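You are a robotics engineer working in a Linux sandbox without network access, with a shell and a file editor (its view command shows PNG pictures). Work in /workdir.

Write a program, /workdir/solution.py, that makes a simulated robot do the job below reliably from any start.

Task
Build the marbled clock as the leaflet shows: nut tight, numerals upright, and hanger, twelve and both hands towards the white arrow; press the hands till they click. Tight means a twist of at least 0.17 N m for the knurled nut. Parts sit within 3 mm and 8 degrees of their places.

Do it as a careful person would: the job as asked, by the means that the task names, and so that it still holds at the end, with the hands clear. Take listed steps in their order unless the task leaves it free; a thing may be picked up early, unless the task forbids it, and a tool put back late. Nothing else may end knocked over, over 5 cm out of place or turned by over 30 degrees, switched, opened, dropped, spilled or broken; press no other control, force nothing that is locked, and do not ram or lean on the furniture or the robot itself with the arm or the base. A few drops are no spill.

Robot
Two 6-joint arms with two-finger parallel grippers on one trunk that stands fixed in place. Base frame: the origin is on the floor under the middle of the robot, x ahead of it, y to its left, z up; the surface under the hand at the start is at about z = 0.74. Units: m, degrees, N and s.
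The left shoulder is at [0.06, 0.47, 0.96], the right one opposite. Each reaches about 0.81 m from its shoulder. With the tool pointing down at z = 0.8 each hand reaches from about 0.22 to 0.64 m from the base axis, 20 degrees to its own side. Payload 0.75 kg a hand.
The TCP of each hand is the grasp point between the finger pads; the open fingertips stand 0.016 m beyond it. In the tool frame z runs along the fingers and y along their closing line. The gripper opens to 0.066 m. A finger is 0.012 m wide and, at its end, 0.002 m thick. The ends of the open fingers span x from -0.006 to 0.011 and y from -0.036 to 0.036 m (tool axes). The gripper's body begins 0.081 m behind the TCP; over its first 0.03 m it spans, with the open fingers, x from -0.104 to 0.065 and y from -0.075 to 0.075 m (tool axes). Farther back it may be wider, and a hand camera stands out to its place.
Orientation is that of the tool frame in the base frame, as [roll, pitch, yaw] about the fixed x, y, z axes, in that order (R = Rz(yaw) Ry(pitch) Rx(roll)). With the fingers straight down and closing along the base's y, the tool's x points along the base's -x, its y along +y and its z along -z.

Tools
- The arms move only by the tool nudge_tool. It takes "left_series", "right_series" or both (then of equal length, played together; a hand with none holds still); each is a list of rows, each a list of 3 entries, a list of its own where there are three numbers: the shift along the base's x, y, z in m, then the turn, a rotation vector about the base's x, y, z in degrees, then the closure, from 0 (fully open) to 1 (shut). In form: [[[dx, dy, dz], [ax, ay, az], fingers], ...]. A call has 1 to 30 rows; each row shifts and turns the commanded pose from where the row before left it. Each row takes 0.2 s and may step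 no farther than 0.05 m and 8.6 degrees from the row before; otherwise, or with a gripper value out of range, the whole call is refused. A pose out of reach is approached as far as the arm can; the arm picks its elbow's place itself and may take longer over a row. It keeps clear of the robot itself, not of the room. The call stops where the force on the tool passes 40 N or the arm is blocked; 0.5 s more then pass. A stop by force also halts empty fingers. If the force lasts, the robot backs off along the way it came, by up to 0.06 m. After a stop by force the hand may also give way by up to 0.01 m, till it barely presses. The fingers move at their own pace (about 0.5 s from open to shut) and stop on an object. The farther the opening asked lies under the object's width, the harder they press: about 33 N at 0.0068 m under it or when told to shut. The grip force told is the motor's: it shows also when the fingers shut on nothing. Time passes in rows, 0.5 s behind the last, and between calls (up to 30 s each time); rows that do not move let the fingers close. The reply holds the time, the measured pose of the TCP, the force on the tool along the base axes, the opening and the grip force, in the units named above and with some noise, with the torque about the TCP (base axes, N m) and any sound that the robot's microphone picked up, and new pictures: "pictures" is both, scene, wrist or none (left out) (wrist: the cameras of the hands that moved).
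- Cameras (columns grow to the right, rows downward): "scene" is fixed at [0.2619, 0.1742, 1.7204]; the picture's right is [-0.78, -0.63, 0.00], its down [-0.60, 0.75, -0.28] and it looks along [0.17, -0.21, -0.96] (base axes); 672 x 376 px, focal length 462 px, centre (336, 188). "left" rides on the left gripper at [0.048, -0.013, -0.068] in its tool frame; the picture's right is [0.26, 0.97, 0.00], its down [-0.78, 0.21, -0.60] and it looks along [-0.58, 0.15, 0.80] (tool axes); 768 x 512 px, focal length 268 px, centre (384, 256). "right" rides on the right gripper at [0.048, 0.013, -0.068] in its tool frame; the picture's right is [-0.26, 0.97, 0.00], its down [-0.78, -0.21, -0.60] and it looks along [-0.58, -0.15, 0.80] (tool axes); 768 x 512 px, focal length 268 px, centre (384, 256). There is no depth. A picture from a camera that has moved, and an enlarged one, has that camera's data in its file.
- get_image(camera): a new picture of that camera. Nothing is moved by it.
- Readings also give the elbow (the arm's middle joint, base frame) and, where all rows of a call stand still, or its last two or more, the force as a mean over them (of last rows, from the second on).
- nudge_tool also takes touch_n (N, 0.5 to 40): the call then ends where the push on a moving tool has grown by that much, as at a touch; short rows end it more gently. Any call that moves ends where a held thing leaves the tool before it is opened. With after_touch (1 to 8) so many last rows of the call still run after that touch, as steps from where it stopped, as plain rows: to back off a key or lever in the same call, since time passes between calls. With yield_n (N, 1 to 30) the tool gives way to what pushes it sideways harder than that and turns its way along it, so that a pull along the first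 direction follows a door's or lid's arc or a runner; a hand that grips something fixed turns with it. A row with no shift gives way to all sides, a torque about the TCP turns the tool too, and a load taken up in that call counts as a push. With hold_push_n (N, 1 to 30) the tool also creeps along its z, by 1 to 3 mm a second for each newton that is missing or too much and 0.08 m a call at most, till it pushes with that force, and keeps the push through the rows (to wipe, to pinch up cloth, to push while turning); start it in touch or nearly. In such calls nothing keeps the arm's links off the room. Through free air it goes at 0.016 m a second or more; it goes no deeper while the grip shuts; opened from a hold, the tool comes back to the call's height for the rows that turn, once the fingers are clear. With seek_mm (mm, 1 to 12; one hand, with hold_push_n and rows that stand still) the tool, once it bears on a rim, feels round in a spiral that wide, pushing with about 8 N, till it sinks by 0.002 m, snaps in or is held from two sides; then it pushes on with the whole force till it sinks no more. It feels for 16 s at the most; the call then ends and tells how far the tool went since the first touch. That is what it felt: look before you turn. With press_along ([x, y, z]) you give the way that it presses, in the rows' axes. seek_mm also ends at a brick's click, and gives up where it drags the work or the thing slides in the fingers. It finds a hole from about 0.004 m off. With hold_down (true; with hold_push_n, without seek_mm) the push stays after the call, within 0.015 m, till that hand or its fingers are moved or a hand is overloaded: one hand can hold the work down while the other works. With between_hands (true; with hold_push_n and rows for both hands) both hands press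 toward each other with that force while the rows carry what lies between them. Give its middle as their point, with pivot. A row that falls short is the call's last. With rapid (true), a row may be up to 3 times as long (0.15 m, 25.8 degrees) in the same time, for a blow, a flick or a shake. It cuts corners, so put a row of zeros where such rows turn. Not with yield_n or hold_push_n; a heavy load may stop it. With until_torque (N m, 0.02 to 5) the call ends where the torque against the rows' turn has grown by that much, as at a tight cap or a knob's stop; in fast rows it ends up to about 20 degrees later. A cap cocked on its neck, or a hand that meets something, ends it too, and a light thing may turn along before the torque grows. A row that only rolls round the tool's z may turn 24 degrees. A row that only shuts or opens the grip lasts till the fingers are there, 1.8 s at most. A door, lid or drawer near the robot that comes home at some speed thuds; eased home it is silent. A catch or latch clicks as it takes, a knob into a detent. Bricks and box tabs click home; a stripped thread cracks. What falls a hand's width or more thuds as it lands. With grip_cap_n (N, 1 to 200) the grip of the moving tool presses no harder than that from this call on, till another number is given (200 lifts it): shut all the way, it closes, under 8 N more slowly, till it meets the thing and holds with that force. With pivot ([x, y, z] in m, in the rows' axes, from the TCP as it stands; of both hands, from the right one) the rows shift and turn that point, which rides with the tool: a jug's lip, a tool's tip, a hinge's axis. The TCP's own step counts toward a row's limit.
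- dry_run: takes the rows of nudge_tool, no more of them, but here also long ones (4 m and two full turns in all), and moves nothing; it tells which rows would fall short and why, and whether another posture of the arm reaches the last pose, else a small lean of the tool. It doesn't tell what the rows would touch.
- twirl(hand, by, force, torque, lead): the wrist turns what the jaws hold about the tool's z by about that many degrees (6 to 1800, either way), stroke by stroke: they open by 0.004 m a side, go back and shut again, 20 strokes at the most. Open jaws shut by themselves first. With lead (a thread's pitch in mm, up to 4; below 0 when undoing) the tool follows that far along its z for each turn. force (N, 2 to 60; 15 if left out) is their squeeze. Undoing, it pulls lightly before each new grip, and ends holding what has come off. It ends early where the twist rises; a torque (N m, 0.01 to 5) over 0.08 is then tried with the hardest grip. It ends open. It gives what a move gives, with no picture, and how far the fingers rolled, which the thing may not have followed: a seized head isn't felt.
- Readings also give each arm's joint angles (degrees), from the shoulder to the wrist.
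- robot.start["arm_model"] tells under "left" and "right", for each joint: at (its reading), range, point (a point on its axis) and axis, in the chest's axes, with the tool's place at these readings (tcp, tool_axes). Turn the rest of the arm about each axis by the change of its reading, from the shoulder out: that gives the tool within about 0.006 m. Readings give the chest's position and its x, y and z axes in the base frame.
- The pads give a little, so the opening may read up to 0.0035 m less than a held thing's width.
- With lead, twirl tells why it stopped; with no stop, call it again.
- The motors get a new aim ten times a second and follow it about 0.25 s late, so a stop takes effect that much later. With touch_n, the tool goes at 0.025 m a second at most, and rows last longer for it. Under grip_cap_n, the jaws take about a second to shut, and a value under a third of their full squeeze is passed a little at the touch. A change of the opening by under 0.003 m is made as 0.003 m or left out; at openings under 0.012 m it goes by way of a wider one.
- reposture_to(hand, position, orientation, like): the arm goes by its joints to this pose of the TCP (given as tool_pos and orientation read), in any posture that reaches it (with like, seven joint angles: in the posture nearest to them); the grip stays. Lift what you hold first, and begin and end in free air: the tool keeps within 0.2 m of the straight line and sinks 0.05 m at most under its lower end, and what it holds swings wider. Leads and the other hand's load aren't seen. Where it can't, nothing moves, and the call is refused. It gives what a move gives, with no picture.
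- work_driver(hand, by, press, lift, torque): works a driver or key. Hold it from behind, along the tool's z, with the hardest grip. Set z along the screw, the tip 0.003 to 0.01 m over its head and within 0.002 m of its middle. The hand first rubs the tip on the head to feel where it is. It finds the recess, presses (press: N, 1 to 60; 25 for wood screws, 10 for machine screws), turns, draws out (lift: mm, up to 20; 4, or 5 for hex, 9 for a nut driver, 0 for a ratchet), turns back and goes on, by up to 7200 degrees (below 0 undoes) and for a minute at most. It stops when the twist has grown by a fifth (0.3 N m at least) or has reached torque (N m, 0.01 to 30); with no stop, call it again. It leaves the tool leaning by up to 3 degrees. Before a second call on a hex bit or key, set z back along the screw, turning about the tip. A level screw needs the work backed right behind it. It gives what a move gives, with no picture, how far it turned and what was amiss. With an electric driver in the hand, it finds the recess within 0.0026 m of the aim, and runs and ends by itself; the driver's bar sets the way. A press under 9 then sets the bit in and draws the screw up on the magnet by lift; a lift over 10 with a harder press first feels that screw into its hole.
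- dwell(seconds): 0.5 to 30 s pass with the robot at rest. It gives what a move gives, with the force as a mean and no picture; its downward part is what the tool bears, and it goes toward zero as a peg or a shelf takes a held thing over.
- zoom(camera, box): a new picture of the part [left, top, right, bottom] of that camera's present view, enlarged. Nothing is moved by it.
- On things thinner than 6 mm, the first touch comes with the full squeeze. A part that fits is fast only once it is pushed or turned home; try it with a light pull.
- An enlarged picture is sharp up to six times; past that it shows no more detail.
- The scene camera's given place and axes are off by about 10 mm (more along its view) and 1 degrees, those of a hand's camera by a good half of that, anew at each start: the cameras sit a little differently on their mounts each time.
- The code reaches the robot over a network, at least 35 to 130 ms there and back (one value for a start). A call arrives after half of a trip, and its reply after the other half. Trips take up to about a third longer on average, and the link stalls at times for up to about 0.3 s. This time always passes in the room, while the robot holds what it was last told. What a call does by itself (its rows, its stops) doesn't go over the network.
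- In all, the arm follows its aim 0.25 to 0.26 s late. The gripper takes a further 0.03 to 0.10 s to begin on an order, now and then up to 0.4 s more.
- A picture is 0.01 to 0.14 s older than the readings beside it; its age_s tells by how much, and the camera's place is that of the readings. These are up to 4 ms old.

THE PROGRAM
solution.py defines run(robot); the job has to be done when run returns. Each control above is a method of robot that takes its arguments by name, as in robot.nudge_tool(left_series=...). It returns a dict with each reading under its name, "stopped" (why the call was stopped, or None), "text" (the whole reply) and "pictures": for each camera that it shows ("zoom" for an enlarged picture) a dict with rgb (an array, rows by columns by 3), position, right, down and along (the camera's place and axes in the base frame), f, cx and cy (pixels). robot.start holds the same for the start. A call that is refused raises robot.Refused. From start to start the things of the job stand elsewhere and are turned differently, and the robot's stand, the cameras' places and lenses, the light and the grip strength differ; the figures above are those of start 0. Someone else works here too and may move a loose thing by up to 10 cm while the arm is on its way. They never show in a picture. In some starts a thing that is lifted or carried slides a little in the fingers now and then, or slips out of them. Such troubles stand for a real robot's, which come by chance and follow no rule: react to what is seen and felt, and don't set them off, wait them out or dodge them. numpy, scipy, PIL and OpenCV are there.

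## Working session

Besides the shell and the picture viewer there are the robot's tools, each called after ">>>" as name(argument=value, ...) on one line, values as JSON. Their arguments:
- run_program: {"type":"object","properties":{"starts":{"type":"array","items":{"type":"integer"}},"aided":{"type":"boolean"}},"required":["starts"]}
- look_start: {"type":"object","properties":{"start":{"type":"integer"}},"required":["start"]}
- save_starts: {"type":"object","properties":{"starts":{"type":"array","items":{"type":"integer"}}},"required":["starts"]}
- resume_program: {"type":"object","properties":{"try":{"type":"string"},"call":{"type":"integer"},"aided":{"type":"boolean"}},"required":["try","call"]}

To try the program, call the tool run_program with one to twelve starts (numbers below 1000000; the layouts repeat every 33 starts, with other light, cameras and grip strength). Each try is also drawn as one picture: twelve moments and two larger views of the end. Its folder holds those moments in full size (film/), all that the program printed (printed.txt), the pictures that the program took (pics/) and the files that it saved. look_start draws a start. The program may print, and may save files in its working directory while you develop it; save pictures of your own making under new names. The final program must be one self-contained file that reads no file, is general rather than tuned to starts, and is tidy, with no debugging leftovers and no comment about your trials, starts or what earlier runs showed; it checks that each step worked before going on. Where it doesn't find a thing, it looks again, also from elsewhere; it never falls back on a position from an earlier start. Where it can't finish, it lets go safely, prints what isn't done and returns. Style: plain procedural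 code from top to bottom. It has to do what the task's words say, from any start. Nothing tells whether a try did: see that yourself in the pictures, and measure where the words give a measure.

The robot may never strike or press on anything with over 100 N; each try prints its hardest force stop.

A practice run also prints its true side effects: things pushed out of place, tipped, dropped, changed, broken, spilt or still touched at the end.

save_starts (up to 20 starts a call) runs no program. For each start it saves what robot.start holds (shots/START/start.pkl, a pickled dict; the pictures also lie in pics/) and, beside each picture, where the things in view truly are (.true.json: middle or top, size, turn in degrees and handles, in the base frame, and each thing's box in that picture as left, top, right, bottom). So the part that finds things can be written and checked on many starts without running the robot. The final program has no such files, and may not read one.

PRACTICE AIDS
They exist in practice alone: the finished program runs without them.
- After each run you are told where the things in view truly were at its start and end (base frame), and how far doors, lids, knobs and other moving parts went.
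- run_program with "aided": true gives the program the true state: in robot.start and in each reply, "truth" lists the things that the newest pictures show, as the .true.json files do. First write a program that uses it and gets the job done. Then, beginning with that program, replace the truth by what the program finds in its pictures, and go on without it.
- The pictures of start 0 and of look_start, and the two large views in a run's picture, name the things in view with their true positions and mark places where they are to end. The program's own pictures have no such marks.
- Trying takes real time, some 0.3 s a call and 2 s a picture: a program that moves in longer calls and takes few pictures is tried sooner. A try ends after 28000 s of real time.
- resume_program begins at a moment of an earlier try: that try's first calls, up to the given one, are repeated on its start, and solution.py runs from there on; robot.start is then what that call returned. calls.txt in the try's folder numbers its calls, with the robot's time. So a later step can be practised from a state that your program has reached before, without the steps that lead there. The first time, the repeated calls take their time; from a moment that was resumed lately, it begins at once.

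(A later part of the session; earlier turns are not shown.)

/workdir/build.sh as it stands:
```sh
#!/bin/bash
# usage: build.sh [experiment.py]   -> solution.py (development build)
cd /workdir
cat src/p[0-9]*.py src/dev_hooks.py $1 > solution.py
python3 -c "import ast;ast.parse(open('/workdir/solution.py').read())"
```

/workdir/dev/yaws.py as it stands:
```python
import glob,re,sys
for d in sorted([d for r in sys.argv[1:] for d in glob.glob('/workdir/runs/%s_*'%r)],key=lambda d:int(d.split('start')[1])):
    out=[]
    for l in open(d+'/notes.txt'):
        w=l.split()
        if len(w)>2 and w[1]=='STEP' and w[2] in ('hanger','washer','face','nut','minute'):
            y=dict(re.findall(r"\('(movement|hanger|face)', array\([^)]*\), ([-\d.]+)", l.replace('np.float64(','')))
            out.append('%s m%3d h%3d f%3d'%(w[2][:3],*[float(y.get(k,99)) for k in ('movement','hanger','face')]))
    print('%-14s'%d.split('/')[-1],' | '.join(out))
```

```bash
cd /workdir && python3 dev/brief.py 050; python3 dev/yaws.py 050 | cut -c1-14,60-; grep -n "search minute" runs/050_start239/notes.txt | head -1; grep -n "STEP\|plan\|picked\|targets\|drag\|search\|again\|held \|REPLY\|BEHIND" runs/050_start239/notes.txt | sed -n '/STEP hour/,$p' | cut -c1-160 | head -80
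```

```text
220 Po0:han Po9:was PPPo0:fac Po1:nut Po0:twe Po1:thr ?PPPo0:six Po1:nin DDDPPPo1*:hou Po14*:min  1/0
232 Po1:han Po0:was PPPPo0:fac PPo1:nut Po1:twe Po1:thr PoPo0:six Po0:nin Po1*:hou Po4*:min  2/1
233 Po1:han Po1:was PPPo1:fac Po4:nut Po1:twe Po1:thr Po2:six Po3:nin Po2*:hou PPPPo1*:min  1/-1
236 Po0:han Po0:was PPPo0:fac Po0:nut Po1:twe PPo1:thr Po1:six PPo1:nin Po3*:hou Po1*:min  1/1
237 Po1:han Po1:was PPPo1:fac Po1:nut Po0:twe Po1:thr Po0:six Po1:nin PPPo1*:hou ?Po1*:min  1/0
238 Po0:han Po0:was PPPPo1:fac Po0:nut Po1:twe Po0:thr Po1:six Po1:nin Po1*0:hou P!PPPPo9*:min  0/2
239 Po1:han Po0:was PPPPo0:fac Po0:nut Po0:twe Po0:thr Po0:six Po1:nin Po3*:hou P!DP!?D:minFAIL  0/1
240 Po6:han Po1:was PP^Po0:fac PPo0:nut Po0:twe PPo1:thr Po3:six Po7:nin Po1*:hou Po9RPo:min  1/0
251 Po1:han Po0:was Po1:fac Po1:nut Po1:twe Po0:thr PPo0:six Po1:nin PPPo1*:hou Po1*:min  -1/-1
253 Po1:han Po1:was PPo1:fac Po1:nut Po1:twe Po0:thr Po4:six Po0:nin DDDPPPo2*:hou Po1*:min  2/0
286 Po1:han Po1:was PP^P!P^Po1:fac Po0:nut ?PPo1:twe ?PPo1:thr Po0:six Po4:nin DPo0#o0#o2#PPPo5*:hou Po1*:min  2/-1
319 Po1:han Po0:was PPo1:fac Po0:nut ?PPPo0:twe Po1:thr Po0:six Po1:nin DDDPPPo1*:hou Po1*:min  1/-1
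050_start220  c m  0 h  2 f  2 | nut m -1 h  0 f  0 | min m  0 h  1 f  0
050_start232  c m  0 h  2 f  3 | nut m  0 h  2 f  2 | min m  0 h  2 f  1
050_start233  c m  0 h  2 f  1 | nut m  0 h  1 f -1 | min m  0 h  1 f -1
050_start236  c m  0 h  2 f  2 | nut m  0 h  1 f  1 | min m  0 h  1 f  1
050_start237  c m  0 h  1 f  2 | nut m  0 h  1 f  1 | min m  0 h  1 f  0
050_start238  c m  0 h  2 f  1 | nut m  0 h -1 f  1 | min m  0 h  0 f  2
050_start239  c m  0 h  0 f  1 | nut m  0 h  0 f  1 | min m  0 h  0 f  1
050_start240  c m  0 h  1 f  1 | nut m  0 h  0 f  0 | min m  1 h  1 f  0
050_start251  c m  0 h  1 f  1 | nut m  0 h -1 f -1 | min m  0 h -1 f -1
050_start253  c m  0 h  2 f  3 | nut m  0 h  2 f  1 | min m  0 h  2 f  0
050_start286  c m  0 h  3 f  1 | nut m  0 h  2 f  0 | min m  0 h  2 f -1
050_start319  c m  0 h  1 f  3 | nut m  0 h  1 f  0 | min m  0 h  1 f -1
102: 175.6 search minute [ 159.95 -129.88  757.5 ] tilt 0.03 outline 0.96 share 0.75 gap -0.72 0.65 1.23
560:1037.8 STEP hour True ('movement', array([  0.,   0., 780.]), 0.0, 0) ('hanger', array([  0.,  -1., 770.]), 0.0, 0) ('face', array([  0.,   0., 778.]), 1.0,
562:1037.8 plan minute left total 8.96 lean 25.03 G [-2.99 -7.23 13.33] [ 0.92 -0.38  0.  ]
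567:1044.1 again minute [-0.57 -0.   -0.01 -0.06 -0.77 -0.61] 0.95 0.98
568:1051.1 picked minute miss [-0.93 -0.94  1.96] opening 0.0 q [  42.43   64.72   41.29   -5.02   50.55 -154.96]
575:1060.0 search minute [ 188.94 -141.65  746.44] tilt 170.02 outline 0.65 share 0.75 gap 0.94 0.49 1.07
576:1060.0 plan minute right total inf lean 14.58 G [  4.45   0.   -11.77] [ 0. -1. -0.]
577:1060.0 plan minute right total inf lean 14.58 G [  4.45   0.   -11.77] [ 0. -1. -0.]
578:1060.0 plan drag minute left 13.9 3.11 [ -7.65 -18.48   0.  ] 0 150.0 -45
582:1070.3 again minute [-0.66 -0.02 -0.52 -0.84 -0.4  -0.3 ] 0.34 0.81
583:1077.2 drag minute [ -7.65 -18.48   0.  ] height -1.06 [-10.5  11.5   7. ]
590:1091.8 search minute [ 194.7  -159.88  756.27] tilt 2.64 outline 0.8 share 0.56 gap -4.23 0.4 0.88
591:1091.8 plan minute right total inf lean -3.49 G [  4.45   0.   -11.77] [ 0. -1. -0.]
592:1091.8 plan minute right total 38.76 lean -52.8 G [ 0.   -7.   14.34] [-1.  0.  0.]
597:1104.7 again minute [ 0.43 -0.84 -0.21  0.7  -1.11  1.51] 0.45 0.67
598:1113.5 picked minute miss [-0.13  0.32  0.94] opening 0.0 q [ 46.35  64.27  55.77 -66.59  23.47  82.5 ]
606:1126.4 search minute [ 209.44 -137.75  779.69] tilt 90.0 outline 0.17 share 0.07 gap -18.53 0.11 -0.31
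618:1135.6 search minute [ 209.81 -141.4   801.5 ] tilt 180.0 outline 0.16 share 0.08 gap -4.57 0.08 0.08
634:1181.6 search minute [ 192.93 -161.51  750.43] tilt 39.29 outline 0.68 share 0.46 gap 2.18 0.49 0.81
635:1181.6 plan minute right total 29.05 lean -44.29 G [ 0.    2.53 14.88] [-1.  0.  0.]
639:1194.2 again minute [ 0.38 -0.78  1.06 -0.04 -1.02 -1.4 ] 0.06 0.23
646:1203.1 search minute [ 209.23 -140.21  795.3 ] tilt 90.0 outline 0.12 share 0.09 gap -9.87 0.11 -0.09
658:1212.4 search minute [ 208.07 -137.06  777.51] tilt 44.12 outline 0.22 share 0.11 gap -20.75 0.12 -0.34
674:1246.4 search minute [ 194.33 -159.9   746.29] tilt 179.99 outline 0.75 share 0.8 gap -14.22 0.83 0.83
675:1246.4 plan minute right total inf lean 5.0 G [  4.45   0.   -11.77] [ 0. -1. -0.]
676:1246.4 plan drag minute right 11.02 1.1 [ -0. -45.   0.] 4 30.0 35
680:1258.8 again minute [ 0.15  0.07  0.12  2.27 -0.75 -0.17] 1.0 0.91
681:1264.6 drag minute [ -0. -45.   0.] height 0.83 [-15.  -13.    6.9]
688:1275.3 search minute [ 197.53 -163.06  750.55] tilt 72.7 outline 0.69 share 0.46 gap -9.13 0.52 0.62
700:1285.0 search minute [ 200.94 -134.55  769.92] tilt 90.0 outline 0.32 share 0.07 gap 1.89 0.12 0.24
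708:1296.7 search minute [205.94 -82.16 774.49] tilt 92.75 outline 0.28 share 0.05 gap -19.01 0.2 -0.32
724:1317.5 search minute [ 118.65 -129.93  769.87] tilt 45.19 outline 0.08 share 0.07 gap -1.24 0.05 0.11
732:1322.2 search minute [ 212.93 -142.61  751.31] tilt 41.49 outline 0.23 share 0.09 gap -60.19 0.13 -1.54
740:1327.9 search minute [-25.89 -58.75 783.  ] tilt 44.82 outline 0.3 share 0.26 gap 0.0 0.23 0.41
748:1333.0 search minute [-28.9   34.37 783.32] tilt 44.62 outline 0.19 share 0.27 gap 0.0 0.27 0.37
780:1429.8 search minute [ 210.22 -134.58  755.48] tilt 90.0 outline 0.22 share 0.07 gap -52.58 0.13 -1.23
788:1434.8 search minute [ 211.08 -136.04  753.4 ] tilt 90.0 outline 0.22 share 0.1 gap -53.23 0.15 -1.3
796:1439.7 search minute [235.99  -9.12 813.71] tilt 45.01 outline 0.15 share 0.1 gap -77.66 0.11 -2.09
804:1446.3 search minute [-25.9  -56.95 788.97] tilt 129.78 outline 0.17 share 0.28 gap 0.0 0.26 0.37
830:1491.2 search minute [-153.08   47.75  800.82] tilt 132.32 outline 0.02 share 0.04 gap 38.83 0.06 -1.04
838:1497.7 search minute [ 225.2  -132.47  796.8 ] tilt 0.0 outline 0.09 share 0.04 gap -48.7 0.06 -1.32
846:1504.8 search minute [-181.8   -59.13  745.5 ] tilt 180.0 outline 0.05 share 0.0 gap -8.57 0.0 -0.17
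854:1511.6 search minute [196.89 265.8  804.38] tilt 180.0 outline 0.23 share 0.1 gap -17.12 0.11 -0.27
855:1511.6 STEP minute False ('movement', array([  0.,   0., 780.]), 0.0, 0) ('hanger', array([  0.,  -1., 770.]), 0.0, 0) ('face', array([  0.,   0., 778.]), 1
```

```bash
cd /workdir && grep -n "STEP\|plan\|picked\|targets\|drag\|search\|again\|held \|REPLY\|BEHIND" runs/050_start286/notes.txt | sed -n '/STEP nine/,$p' | cut -c1-200 | head -70; grep -n "REPLY" runs/050_start286/notes.txt | cut -c1-300
```

```text
611:1348.3 STEP nine True ('movement', array([  0.,  -1., 780.]), 0.0, 0) ('hanger', array([  0.02,  -0.73, 770.  ]), 3.0, 0) ('face', array([  0.,   0., 778.]), 0.0, 0) ('nine', array([  0.,  62., 78
625:1366.8 plan hour right total inf lean 7.27 G [  4.45   0.   -13.27] [ 0. -1. -0.]
626:1366.8 plan hour right total inf lean 7.27 G [  4.45   0.   -13.27] [ 0. -1. -0.]
627:1366.8 plan drag hour left 4.72 4.0 [20.  0.  0.] 0 310.0 35
631:1385.2 again hour [ 0.34  0.41 -0.68  0.03  0.   -0.  ] 0.73 0.92
632:1391.1 drag hour [20.  0.  0.] height 1.18 [-7.4  5.6  6.6]
639:1400.0 search hour [180.19  15.   744.01] tilt 0.0 outline 0.53 share 0.53 gap 1.2 0.56 0.81
640:1400.0 plan hour left total 10.11 lean 25.0 G [ 2.99  7.23 14.83] [-0.92  0.38  0.  ]
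645:1420.2 again hour [-0.3   0.32  0.53  1.49  0.11 -0.35] 0.51 0.74
646:1426.0 picked hour miss [-2.42  1.1   1.94] opening 14.8 q [  41.99   63.84   45.81  -14.51   47.2  -151.74]
648:1428.9 held hour [ 1.39  3.64  2.06  7.04 -2.59  5.05] outline 0.56 share 0.65 match 1.0 opening 14.8
649:1428.9 targets hour direct 2.18 staged 8.24 True
654:1445.7 held hour [ 0.04  0.07 -0.05  0.81 -0.31  0.62] outline 0.55 share 0.59 match 1.0 opening 14.8
665:1454.8 held hour [ 0.02  0.02 -0.05  0.01  0.12  3.69] outline 0.55 share 0.64 match 1.0 opening 14.8
676:1463.9 REPLY left stopped in row 1 (left hand): the force on the tool passed its limit at 43 N (the readings are from after the stop); the commanded pose is now the measured one ['stopped in row 1
684:1471.4 held hour [-0.3  -0.34  2.53 -0.65  0.36  0.86] outline 0.47 share 0.64 match 1.0 opening 14.8
695:1481.3 held hour [ 0.07 -0.02  0.13  0.18 -0.03 -0.45] outline 0.52 share 0.59 match 1.0 opening 14.8
705:1488.6 REPLY left stopped in row 1 (left hand): the force on the tool passed its limit at 48 N (the readings are from after the stop); the commanded pose is now the measured one ['stopped in row 1
713:1496.0 held hour [-0.03 -0.02  0.12  0.04  0.01 -2.14] outline 0.52 share 0.68 match 1.0 opening 14.8
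726:1508.4 held hour [ 0.    0.02 -0.14 -0.13  0.01  1.61] outline 0.5 share 0.64 match 1.0 opening 14.8
736:1515.7 REPLY left stopped in row 1 (left hand): the force on the tool passed its limit at 44 N (the readings are from after the stop); the commanded pose is now the measured one ['stopped in row 1
744:1534.9 held hour [-0.17 -0.22  2.41  1.36 -0.68  0.73] outline 0.5 share 0.6 match 1.0 opening 14.8
751:1547.7 search hour [-87.48 163.82 756.01] tilt 180.0 outline 0.88 share 0.65 gap 1.31 0.72 1.12
752:1547.7 plan hour left total 34.79 lean 15.0 G [  6.23   0.   -13.04] [ 0. -1. -0.]
757:1552.5 again hour [ 0.28  0.33 -0.79  1.2  -0.13  0.29] 0.98 0.83
758:1560.3 picked hour miss [-0.29 -0.52  0.48] opening 16.0 q [ 56.66  26.04 118.03 -28.85  39.12 -61.51]
760:1563.2 held hour [ 0.29 -0.13  0.21 -0.29  0.05 -0.28] outline 0.93 share 0.84 match 1.0 opening 16.0
761:1563.2 targets hour direct inf staged 30.45 True
766:1573.8 held hour [-0.02  0.04 -0.08 -0.07 -0.13 -0.05] outline 0.94 share 0.82 match 1.0 opening 16.0
773:1586.7 search hour [-120.3   -74.77  756.01] tilt 180.0 outline 0.84 share 0.62 gap 0.75 0.74 1.1
774:1586.7 plan hour right total 25.3 lean -52.0 G [ -6.51   0.   -13.75] [-0. -1. -0.]
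779:1598.1 again hour [-0.47 -0.4  -0.92  0.15 -0.27 -0.08] 0.91 0.89
780:1606.8 picked hour miss [-1.18  0.15  0.39] opening 16.0 q [  53.12   36.71  118.57  126.44   33.66 -154.1 ]
782:1609.8 held hour [ 0.06  0.06 -0.8   0.41  0.14 -0.57] outline 0.93 share 0.97 match 1.0 opening 16.0
783:1609.8 targets hour direct inf staged 13.67 True
787:1618.6 held hour [ 0.02 -0.01  0.    0.07  0.04 -0.44] outline 0.8 share 0.97 match 1.0 opening 16.0
794:1631.4 search hour [ -63.66 -255.22  756.  ] tilt 0.01 outline 0.92 share 0.92 gap 0.32 0.93 1.38
795:1631.4 plan hour right total 4.11 lean 14.99 G [-5.75 -2.38 13.04] [ 0.38 -0.92  0.  ]
799:1636.7 again hour [-0.35  0.22  0.2  -0.04 -0.09 -0.13] 0.95 0.77
800:1643.7 picked hour miss [-0.03 -1.81 -0.75] opening 14.8 q [  47.57   22.5   124.99  -18.53   19.76 -137.6 ]
802:1646.6 held hour [ 0.13  0.16  0.67  0.17 -0.22 -0.66] outline 0.97 share 0.95 match 1.0 opening 14.8
803:1646.6 targets hour direct 3.24 staged 8.27 True
808:1653.4 held hour [-0.04 -0.01 -1.19  0.    0.21  0.27] outline 0.94 share 0.9 match 1.0 opening 14.8
825:1671.3 held hour [-0.01 -0.01  0.06 -0.2   0.05  0.03] outline 0.89 share 0.89 match 1.0 opening 14.8
828:1672.2 REPLY right None ['heard: snap']
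839:1683.2 STEP hour True ('movement', array([  0.,  -1., 780.]), 0.0, 0) ('hanger', array([  0.01,  -0.49, 770.  ]), 2.0, 0) ('face', array([  0.,   0., 778.]), -1.0, 0) ('hour', array([  0.,  -1., 7
841:1683.2 plan minute left total 2.87 lean 24.99 G [-7.23  2.99 10.83] [-0.38 -0.92  0.  ]
846:1694.9 again minute [-0.17  0.4   0.04 -0.9  -0.17 -1.56] 0.99 0.99
847:1704.4 picked minute miss [ 0.33  0.01 -1.2 ] opening 15.6 q [ 33.9   55.59  60.6   23.88  55.65 103.72]
849:1707.3 held minute [-0.41  0.24 -0.04 -0.11 -0.28 -0.08] outline 0.94 share 0.93 match 1.0 opening 15.6
850:1707.3 targets minute direct 0.02 staged 8.08 True
855:1724.5 held minute [0.01 0.01 0.54 0.39 0.19 0.03] outline 0.84 share 0.91 match 1.0 opening 15.6
864:1732.3 held minute [ 0.09 -0.06  0.46 -0.41 -1.55  0.05] outline 0.81 share 0.87 match 1.0 opening 15.6
867:1733.2 REPLY left None ['heard: snap']
878:1741.3 STEP minute True ('movement', array([  0.,  -1., 780.]), 0.0, 0) ('hanger', array([  0.01,  -0.49, 770.  ]), 2.0, 0) ('face', array([  0.,   0., 778.]), -1.0, 0) ('minute', array([  0.  ,  
227: 396.1 REPLY left stopped in row 12 (left hand): the held thing left the tool; the commanded pose is now the measured one ['stopped in row 12 (left hand): the held thing left the tool; the commanded pose is now the measured one']
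252: 457.9 REPLY right stopped in row 5 (right hand): the held thing left the tool; the commanded pose is now the measured one ['stopped in row 5 (right hand): the held thing left the tool; the commanded pose is now the measured one']
676:1463.9 REPLY left stopped in row 1 (left hand): the force on the tool passed its limit at 43 N (the readings are from after the stop); the commanded pose is now the measured one ['stopped in row 1 (left hand): the force on the tool passed its limit at 43 N (the readings are from after the stop);
705:1488.6 REPLY left stopped in row 1 (left hand): the force on the tool passed its limit at 48 N (the readings are from after the stop); the commanded pose is now the measured one ['stopped in row 1 (left hand): the force on the tool passed its limit at 48 N (the readings are from after the stop);
736:1515.7 REPLY left stopped in row 1 (left hand): the force on the tool passed its limit at 44 N (the readings are from after the stop); the commanded pose is now the measured one ['stopped in row 1 (left hand): the force on the tool passed its limit at 44 N (the readings are from after the stop);
828:1672.2 REPLY right None ['heard: snap']
867:1733.2 REPLY left None ['heard: snap']
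```

```bash
cd /workdir && for f in runs/04[0-9]_*/notes.txt runs/050_*/notes.txt; do awk -v f=$f '/ picked /{p=$3; o=$0; sub(/.*opening/,"",o)} /left the tool/{split(f,a,"/"); print a[2], $1, p, $7, $8, $9, o}' $f; done; echo; cat runs/04[0-9]_*/notes.txt runs/050_*/notes.txt | grep " picked " | awk '{print $3}' | sort | uniq -c
```

```text
041_start5 456.0 nut 6 (right hand):  22.4 q [ 36.51  44.5   83.02 -31.17  49.71 -81.76]
042_start22 520.0 face 4 (left hand):  12.8 q [ 46.21  16.97 138.05 -80.79  31.94 -37.82]
043_start0 343.6 hanger 13 (right hand):  24.8 q [  35.38   42.62   84.88  -23.75   33.28 -126.83]
043_start21 852.0 nut 1 (left hand):  22.5 q [ 35.63  56.58  57.92  14.11  44.03 154.25]
043_start21 870.2 nut 2 (left hand):  22.5 q [ 35.63  56.58  57.92  14.11  44.03 154.25]
043_start21 893.8 nut 2 (left hand):  22.5 q [ 35.63  56.58  57.92  14.11  44.03 154.25]
043_start21 981.5 nut 1 (left hand):  22.5 q [ 35.63  56.58  57.92  14.11  44.03 154.25]
043_start21 1013.9 nut 2 (left hand):  22.5 q [ 35.63  56.58  57.92  14.11  44.03 154.25]
043_start21 1036.3 nut 2 (left hand):  22.5 q [ 35.63  56.58  57.92  14.11  44.03 154.25]
043_start21 1063.0 nut 1 (left hand):  22.5 q [ 35.63  56.58  57.92  14.11  44.03 154.25]
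043_start21 1088.8 nut 2 (left hand):  22.5 q [ 35.63  56.58  57.92  14.11  44.03 154.25]
044_start26 250.6 hanger 3 (right hand):  24.6 q [ 49.77  32.22 105.33  18.59  36.61 121.83]
046_start107 554.8 face 4 (left hand):  12.9 q [ 37.74  31.49 106.18 -13.77  75.54 -14.33]
049_start204 1125.6 hour 11 (left hand):  7.5 q [ 25.88  67.33  40.18  30.58  54.54 114.07]
049_start212 393.6 face 12 (left hand):  12.9 q [ 37.95  19.19 131.09 -75.49  28.25 -47.57]
049_start220 1140.1 hour 6 (left hand):  14.4 q [ 31.52  60.19  55.42  28.03  38.98 -54.98]
049_start220 1263.8 hour 27 (right hand):  14.4 q [ 34.99  62.44  50.86  24.31  36.94 -40.38]
050_start240 534.0 face 5 (left hand):  13.1 q [ 34.94  19.72 130.07 -70.76  31.05 -47.2 ]
050_start286 396.1 face 12 (left hand):  12.8 q [ 46.51  15.91 138.14 -80.06  32.08 -38.49]
050_start286 457.9 face 5 (right hand):  13.0 q [ 61.74  58.82  43.52   3.7   68.58 128.92]

    107 face
    101 hanger
    143 hour
    152 minute
    128 nine
    143 nut
    128 six
    161 three
    128 twelve
     89 washer
```

```bash
cd /workdir && grep -n " pic " runs/050_start239/notes.txt | awk '$1~/:10[3-9][0-9]/ || $1~/:11[0-3][0-9]/' | tr '\n' ';'; grep leaflet runs/050_start239/notes.txt; grep -h leaflet runs/050_*/notes.txt runs/049_*/notes.txt| cut -c1-90
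```

```text
551:1035.3 pic 172 left check_hour;554:1035.3 pic 173 left check_hour;555:1037.8 pic 174 left check_hour;558:1037.8 pic 175 left check_hour;563:1044.1 pic 176 left pick_minute;566:1044.1 pic 177 left pick_minute;569:1057.8 pic 178 left inspect_minute;571:1057.8 pic 179 left inspect_minute;572:1060.0 pic 180 left inspect_minute;574:1060.0 pic 181 left inspect_minute;579:1070.3 pic 182 left pick_minute;581:1070.3 pic 183 left pick_minute;584:1089.4 pic 184 left inspect_minute;586:1089.4 pic 185 left inspect_minute;587:1091.8 pic 186 left inspect_minute;589:1091.8 pic 187 left inspect_minute;593:1104.7 pic 188 right pick_minute;596:1104.7 pic 189 right pick_minute;599:1123.9 pic 190 right inspect_minute;602:1123.9 pic 191 right inspect_minute;603:1126.4 pic 192 right inspect_minute;605:1126.4 pic 193 right inspect_minute;607:1128.9 pic 194 right survey;609:1130.8 pic 195 right survey;612:1133.4 pic 196 right inspect_minute;614:1133.4 pic 197 right inspect_minute;615:1135.6 pic 198 right inspect_minute;617:1135.6 pic 199 right inspect_minute; 119.3 leaflet [192.05  55.86 740.     0.     0.     2.  ] 2.41 0
 124.2 leaflet [227.52  87.04 740.     0.     0.    -1.  ] 2.38 0
 121.4 leaflet [210.99  38.12 740.     0.     0.    -4.5 ] 2.41 0
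 124.5 leaflet [205.5   63.02 740.     0.     0.    -5.  ] 2.38 0
 123.6 leaflet [194.08  62.04 740.     0.     0.    -1.  ] 2.38 0
 121.7 leaflet [226.69 -77.06 740.     0.     0.     2.  ] 2.38 0
 123.1 leaflet [197.14  97.97 740.     0.     0.     0.5 ] 2.38 0
 119.3 leaflet [192.05  55.86 740.     0.     0.     2.  ] 2.41 0
 123.1 leaflet [219.3  -42.11 740.     0.     0.     4.5 ] 2.38 0
 122.2 leaflet [217.73  52.09 740.     0.     0.    -3.  ] 2.38 0
 122.1 leaflet [226.48  85.04 740.     0.     0.    -1.  ] 2.38 0
 121.2 leaflet [226.5   86.04 740.     0.     0.    -1.  ] 2.38 0
 122.8 leaflet [227.62  93.04 740.     0.     0.    -1.  ] 2.38 0
 121.4 leaflet [201.68  65.01 740.     0.     0.    -5.  ] 2.38 0
 122.1 leaflet [220.54 -31.05 740.     0.     0.     1.  ] 2.38 0
 122.3 leaflet [198.45  51.02 740.     0.     0.    -0.5 ] 2.38 0
 118.4 leaflet [227.69 -77.06 740.     0.     0.     2.  ] 2.38 0
 123.6 leaflet [197.14  97.97 740.     0.     0.     0.5 ] 2.38 0
 124.9 leaflet [220.06 -35.13 740.     0.     0.     5.  ] 2.38 0
 122.0 leaflet [212.05  -7.57 740.     0.     0.    -7.  ] 2.38 0
 122.0 leaflet [223.89  34.07 740.     0.     0.    -1.5 ] 2.38 0
 122.0 leaflet [217.67  51.09 740.     0.     0.    -3.  ] 2.38 0
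 124.7 leaflet [227.52  87.04 740.     0.     0.    -1.  ] 2.38 0
 122.0 leaflet [218.58 -66.02 740.     0.     0.     0.5 ] 2.38 0
 123.2 leaflet [211.05 -47.09 740.     0.     0.     2.5 ] 2.38 0
```

```bash
cd /workdir && ls && wc -l src/*.py && cat dev.sh final.sh && ls runs | tail -30
```

```text
build.sh
dev
dev.sh
exp
final.sh
go.sh
pics
runs
shots
solution.py
src
src_ctx10
src_ctx3
src_ctx5
src_ctx6
src_ctx7
src_ctx8
src_ctx9
start0
tab.py
tab2.py
    67 src/dev_hooks.py
   180 src/p1_geom.py
   225 src/p2_move.py
   437 src/p3_calib.py
   164 src/p4_models.py
   252 src/p5_see.py
    59 src/p6_face.py
   151 src/p7_find.py
   230 src/p8_plan.py
   354 src/p9a_handle.py
   262 src/p9b_job.py
  2381 total
#!/bin/bash
cd /workdir; ./build.sh "exp/common.py $1"
#!/bin/bash
# builds the final program; usage: final.sh [target]
cd /workdir
cat src/p[0-9]*.py | grep -v '#DEV' > ${1:-solution.py}
python3 dev/lint.py ${1:-solution.py}
048_start23
048_start29
048_start3
048_start6
048_start8
048_start9
049_start200
049_start202
049_start203
049_start204
049_start205
049_start207
049_start209
049_start212
049_start218
049_start220
049_start224
049_start229
050_start220
050_start232
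050_start233
050_start236
050_start237
050_start238
050_start239
050_start240
050_start251
050_start253
050_start286
050_start319
```

```bash
cd /workdir && cat src/p9a_handle.py
```

```text
# ---------------------------------------------------------------- taking and putting

# How far over its seat a part meets the opening that takes it.
ENTRY = {'hanger': 35.0, 'washer': 31.0, 'face': 33.5, 'nut': 20.0, 'hour': 13.5, 'minute': 4.5,
         **dict.fromkeys(PEGS, 7.0)}
FINE = (1.5, 1.0, 0.7, 0.5)
WRIST = np.array([0, 0, 0, 1, 1, 0])


def backed(T, distance):
    """The tool's pose drawn back along the fingers, and as much upward unless the face is over them."""
    way = np.array([0, 0, not under_face(fingertips(T) + ring(6, 0))]) - T[:3, 2]
    return shift(*way / norm(way) * distance) @ T


def settle(hand, T, tolerance=0.8):
    """Goes to T in free air, and again while the readings show the fingertips off it."""
    for _ in range(4):
        glide(hand, T, 5)
        if norm(miss(hand, T)) < tolerance:
            break


def relax(hand):
    """Takes back what the command leads the joints by, so that the tool stops pushing."""
    arm = ARM[hand]
    send(hand, [arm['q'] + arm['lag']], False)
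    arm['slack'] = within_slack(arm['command'] - arm['lag'] - arm['q'], arm['q'])


def holding(hand):
    return ARM[hand]['opening'] > 4.5


def look_again(hand, name):
    """Finds a part from just over the place where it was seen. None if it no longer lies there."""
    view = look(hand)
    if name == 'face':
        return fit_face(view, WORLD[name], [3, 3, 1, 1, 1, 3])
    views, spread = [zoom_on(hand, np.vstack(bodies_at(name, WORLD[name])))], [3, 3, 1, 1.5, 1.5, 4]
    rough, outline_share = fit_part(name, views, WORLD[name], spread, (4, 2.5, 1.5), [colour_mask(views[0], name)])
    T, share = max((fit_part(name, views, WORLD[name], spread, FINE, start=start) for start in (rough, WORLD[name])),
                   key=lambda fit: fit[1])
    note('again', name, untwist(inverse(WORLD[name]) @ T), outline_share, share)  #DEV
    return T if share + 0.5 * outline_share > 0.6 else None


def measure_held(hand):
    """Finds how the part sits between the fingers. Gives whether that could be seen."""
    arm = ARM[hand]
    name = arm['holds']
    DEV['tag'] = 'held_' + name  #DEV
    if name == 'face':
        T = fit_face(snap(hand), tool(hand) @ arm['grip'], [3, 3, 3, 4, 4, 3])
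    else:
        views = [zoom_on(hand, apply(tool(hand) @ arm['grip'], 1.15 * np.vstack(PARTS[name]['bodies'])))]
        guess, closing = tool(hand) @ arm['grip'], tool(hand)[:3, 1]
        across = np.cross(closing, guess[:3, 2]) / norm(np.cross(closing, guess[:3, 2]))
        axes, spread = frame(np.c_[across, closing, np.cross(across, closing)]), [2.5, 0.5, 2.5, 1.5, 8, 10]
        rough, _ = fit_part(name, views, guess, spread, (5, 4, 2.5, 1.5), [colour_mask(views[0], name)], axes)
        T, share = max((fit_part(name, views, guess, spread, FINE, None, axes, start) for start in (rough, guess)),
                       key=lambda fit: fit[1])
        T, match = read_numeral(name, views, T) if name in PEGS else (T, 1.0)
        note('held', name, untwist(inverse(guess) @ T), 'outline', _, 'share', share, 'match', match, 'opening', arm['opening'])  #DEV
        T = T if share > 0.4 and match > 0.8 else None
    if T is not None:
        arm['grip'] = inverse(tool(hand)) @ T
    return T is not None


def let_go(hand):
    """Opens the fingers, draws them off and gives where the part was."""
    arm = ARM[hand]
    place = (tool(hand) @ arm['grip'])[:3, 3]
    relax(hand)
    set_opening(hand, widths(arm['holds'])[1], False)
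    way = raised if arm['holds'] == 'face' else backed
    arm['holds'] = None
    glide(hand, way(tool(hand), 10), 3, False)
    glide(hand, raised(aim(hand), 20))
    return place


def approach(hand, name, G):
    """Brings the open fingers near a grasp and looks at the part again. Gives its pose, None if it has gone."""
    use(hand)
    ARM[hand]['asked'] = widths(name)[1]
    travel(hand, backed(WORLD[name] @ G, 28))
    DEV['tag'] = 'pick_' + name  #DEV
    P = look_again(hand, name)
    del WORLD[name]
    return P


def drag(name, doubt):
    """Slides a part that can't be taken towards open ground, under the shut fingertips. Gives where it went."""
    place = apply(WORLD[name], PARTS[name]['core'])
    hand, G, way = plan_drag(name, doubt)
    P = approach(hand, name, G) if hand else WORLD.pop(name)
    if hand is None or P is None:
        return place
    set_opening(hand, 0, grip_cap_n=200)
    settle(hand, raised(P @ G, 6))
    glide(hand, raised(P @ G, -5), 2, False)
    note('drag', name, way, 'height', -miss(hand, P @ G)[2], ARM[hand]['force'])  #DEV
    glide(hand, shift(*way) @ aim(hand), 3, False)
    glide(hand, raised(aim(hand), 25), 4)
    board_may_have_slid(2.0)
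    return place + 0.7 * way


def take_hold(hand, name, G, true=True):
    """Shuts the fingers on a part. Gives whether they hold it; for a true grasp, by the width that it has there."""
    arm = ARM[hand]
    P = approach(hand, name, G)
    if P is None:
        return False
    T = P @ G
    if name == 'face':
        settle(hand, raised(T, 7))
        trim(hand, raised(T, 7), 0.4)
    else:
        settle(hand, backed(T, 14), 1.2)
        settle(hand, backed(T, 5))
    glide(hand, T, 2, False)
    if name != 'face' and miss(hand, T)[2] < -1.5:
        glide(hand, raised(aim(hand), miss(hand, T)[2]), 2, False)
    x, _, z = apply(inverse(tool(hand)), P[:3, 3])
    grip = frame(inverse(G)[:3, :3], [x, inverse(G)[1, 3], z])
    arm.update(holds=name, origin=P, grip=grip, first_grip=grip)
    m = miss(hand, T)  #DEV
    set_opening(hand, 0, False, grip_cap_n=10 if name == 'washer' else 200)
    note('picked', name, 'miss', m, 'opening', arm['opening'], 'q', arm['q'])  #DEV
    if not holding(hand) or true and arm['opening'] < 0.6 * widths(name)[0]:
        let_go(hand)
    return arm['holds'] is not None


def pick(hand, name, G, true):
    """Takes a part by a grasp, slides it from under the face if need be, and lifts it. Gives whether it is held."""
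    arm = ARM[hand]
    if take_hold(hand, name, G, true):
        while under_face(np.vstack(bodies_at(name, arm['origin']))):
            outward = shift(*(arm['origin'] - WORLD['face'])[:2, 3] * 6 / from_face(arm['origin'][:3, 3]), 0.3)
            arm['origin'] = outward @ arm['origin']
            glide(hand, outward @ aim(hand), 3, False)
        glide(hand, raised(aim(hand), 8), 2, False)
        glide(hand, raised(aim(hand), 24), 5)
        if holding(hand):
            return True
        let_go(hand)
    return False


def carry(hand, pose):
    """Brings the held part to a pose in free air. Gives whether it is there and still held."""
    arm = ARM[hand]
    height = TRAVEL_HEIGHT + 30 * (PARTS[arm['holds']]['kind'] == 'pointer')
    for _ in range(3):
        stopped = travel(hand, pose @ inverse(arm['grip']), height)['stopped']
        if not (stopped and 'left the tool' in stopped and holding(hand)):
            break
    return holding(hand) and not stopped


def set_down(hand, pose, measured):
    """Lowers the held part till it touches the board at a pose. Gives whether it has got there."""
    arm = ARM[hand]
    if not carry(hand, raised(pose, 22)):
        return False
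    look(hand)
    planned = arm['grip']
    if measured and measure_held(hand) and best_target(hand, arm['holds'], pose[None])[1] == np.inf:
        arm['grip'] = planned
    T = pose @ inverse(arm['grip'])
    settle(hand, raised(T, 6), 1.5)
    glide(hand, raised(T, -1.5), 2, False)
    return True


def lower(hand, seat):
    """Lowers the held part to its seat. Gives whether it got there.

    The arm pushes it down lightly, while the wrist keeps it over the seat and, where it is held up,
    slides it round in a widening spiral, pulling as hard as the friction needs.
    """
    arm = ARM[hand]
    name, point, T = arm['holds'], arm['grip'][:3, 3], seat @ inverse(arm['grip'])
    error = miss(hand, T)
    wanted = lowest = -error[2]
    stuck, pull = 0, 0.5
    while holding(hand) and stuck < 30:
        height, radius = -error[2], 0.3 + 0.08 * stuck
        if name in STATE['clicked'] or height < min(1 + 0.6 * stuck, ENTRY[name] / 2 + 0.06 * stuck, 3.4):
            return True
        wanted = max(min(wanted, height - 3 - stuck / 10), -3 - stuck / 10)
        q = joints_for(hand, raised(T, wanted))
        q[3:5] += (arm['q'] - joints_for(hand, raised(T, wanted if stuck else height)))[3:5]
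        q[5] += 2.5 * np.sin(stuck) * (name in PEGS and stuck > 3)
        path = [q + wrist_bend(hand, error)]
        if stuck:
            push = vector(0, 0, 0.6 * (wanted - height))
            path = [q + wrist_bend(hand, error + radius * way) + WRIST * yield_for(hand, point, push + pull * way)
                    for way in turn(2, 120 * stuck + np.array([0, 40, 80]))[:, :3, 0]]
        send(hand, commands_along(hand, path), wanted > ENTRY[name] + 2 and not stuck)
        slid, error = norm((miss(hand, T) - error)[:2]), miss(hand, T)
        note('lower', stuck, 'wanted', wanted, 'height', -error[2], 'off', -error[:2], 'pull', pull, 'F', arm['force'])  #DEV
        pull = np.clip(pull + 0.3 * (1.73 * radius - slid) * (stuck > 0), 0, 2.5)
        stuck, lowest = (0, -error[2]) if -error[2] < lowest - 1.3 else (stuck + 1, lowest)
    return False


def point_along(hand, seat):
    """Turns the held part about its hole till it points the way of its seat. Gives whether it does."""
    arm = ARM[hand]
    for attempt in range(4):
        relax(hand)
        if not attempt or PARTS[arm['holds']]['kind'] != 'pointer':   # the flats of a hub don't slip
            measure_held(hand)
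        T = tool(hand) @ arm['grip']
        error = wrap(bearing(seat[:3, 0]) - bearing(T[:3, 0]))
        note('point', error, T[:3, 3], slope(T[:3, 2]))  #DEV
        if abs(error) < 1.5:
            break
        glide(hand, shift(*T[:3, 3]) @ turn(2, error) @ shift(*-T[:3, 3]) @ aim(hand), 2, False)
    return abs(error) < 4


def follow_face(view):
    """Refits the face on the clock. Gives how far above its true height it appears."""
    T = fit_face(view, WORLD['face'], [1.5, 1.5, 1, 0.3, 0.3, 3])
    if T is None:
        return 0.0
    WORLD['face'] = shift(*T[:2, 3], FACE_TOP) @ turn(2, bearing(T[:3, 0]))
    return T[2, 3] - FACE_TOP


def sight_seat(hand, name, near):
    """Looks at the clock and the held part. Gives its place that is most like a pose; None if the grip won't do."""
    DEV['tag'] = 'over_' + name  #DEV
    view = look(hand)
    offset = follow_face(view) if STATE['face_on'] else 0.0
    if not measure_held(hand):
        return None
    seat, cost = best_target(hand, name, places(name), 10 * abs(places(name) - near)[:, :3, :3].max((1, 2)))
    return raised(seat, offset) if np.isfinite(cost) else None


def is_fast(hand):
    """Pulls the held part up a little and puts it back. Gives whether the clock came along."""
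    relax(hand)
    start = aim(hand)
    glide(hand, raised(start, 12), 2, False)
    T = fit_face(snap(hand), raised(WORLD['face'], 4), [1.5, 1.5, 5, 2, 2, 3])
    glide(hand, start, 2, False)
    note('fast', None if T is None else untwist(T))  #DEV
    return T is not None and T[2, 3] > FACE_TOP + 2.5


def press(hand):
    """Presses the held hand down its shaft, harder and harder, till it clicks. Gives whether it is fast.

    The wrist is kept from giving way meanwhile.
    """
    arm = ARM[hand]
    name = arm['holds']
    start, drift = arm['q'], np.zeros(6)
    for force in (6, 9, 12, 15, 19, 23, 28, 34, 40):
        if name in STATE['clicked'] or not holding(hand):
            break
        lead = yield_for(hand, arm['grip'][:3, 3], np.array([0, 0, -force]))
        if send(hand, [start + arm['lag'] + lead + within_slack(3 * lead, start) - drift], False)['stopped']:
            break
        drift[3:] += 0.8 * (arm['q'] - start)[3:]
        note('press', force, untwist(tool(hand) @ arm['grip']), arm['force'], arm['q'] - start, arm['opening'])  #DEV
    if name not in STATE['clicked'] and holding(hand) and is_fast(hand):
        STATE['clicked'].add(name)
    return name in STATE['clicked']


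def bring_home(hand, name, seat):
    """Lowers the held part to its seat, points it, and presses it if it is a hand. Gives whether it is home."""
    kind = PARTS[name]['kind']
    home = lower(hand, seat)
    if home and kind not in ('ring', 'peg'):
        pointed = point_along(hand, seat)
        if kind == 'pointer':
            home = name in STATE['clicked'] or pointed and press(hand)
    board_may_have_slid(1.0)
    return home


def put_on(hand, name, seat):
    """Carries the held part on to the clock. Gives False if it must be set down and taken anew for that."""
    arm = ARM[hand]
    ahead = (seat @ inverse(arm['grip']))[:2, 0]
    for _ in range(3):
        over = carry(hand, shift(*ahead * -27 * (name in PEGS), ENTRY[name] + 14) @ seat)
        seat = sight_seat(hand, name, seat) if over else None
        if seat is None:
            break
        settle(hand, raised(seat, ENTRY[name] + 9) @ inverse(arm['grip']), 2.0)
        if bring_home(hand, name, seat) or not holding(hand):
            return True
        relax(hand)
        glide(hand, raised(tool(hand), miss(hand, seat @ inverse(arm['grip']))[2] + ENTRY[name] + 10), 3, False)
    return not holding(hand)


def put_back(hand):
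    """Sets the held part down where it was taken."""
    arm = ARM[hand]
    if holding(hand):
        arm['grip'] = arm['first_grip']
        set_down(hand, arm['origin'], False)


def move(name, aside, doubt):
    """Takes a part and puts it on its seat, or down again where it can be taken better. Gives where it was let go."""
    origin = WORLD[name]
    hand, G, true, S, onward = plan(name, aside, doubt)
    if hand is None:
        return drag(name, doubt)
    if not pick(hand, name, G, true):
        return apply(origin, PARTS[name]['core'])
    arm = ARM[hand]
    measured = true and measure_held(hand)
    seat, direct = best_target(hand, name, places(name))
    stage, staged = best_target(hand, name, S, onward)
    note('targets', name, 'direct', direct, 'staged', staged, measured)  #DEV
    grip = arm['grip']
    if aside or not measured or direct >= staged or not put_on(hand, name, seat):
        arm['grip'] = grip
        if staged == np.inf:
            arm['grip'], measured = arm['first_grip'], False
            stage, staged = best_target(hand, name, S, onward)
        if staged == np.inf or not set_down(hand, stage, measured):
            put_back(hand)
    return let_go(hand)


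def reseat(name, doubt):
    """Brings home a part that is on the shaft already, without taking it off. Gives where it is."""
    pose = WORLD[name]
    cost, hand, G = first_grasp(name, *grasps(name), room_for(name), doubt)
    note('reseat', name, hand, untwist(pose))  #DEV
    if np.isfinite(cost) and take_hold(hand, name, G):
        seat = sight_seat(hand, name, pose)
        if seat is not None:
            bring_home(hand, name, seat)
        let_go(hand)
    return pose[:3, 3]
```

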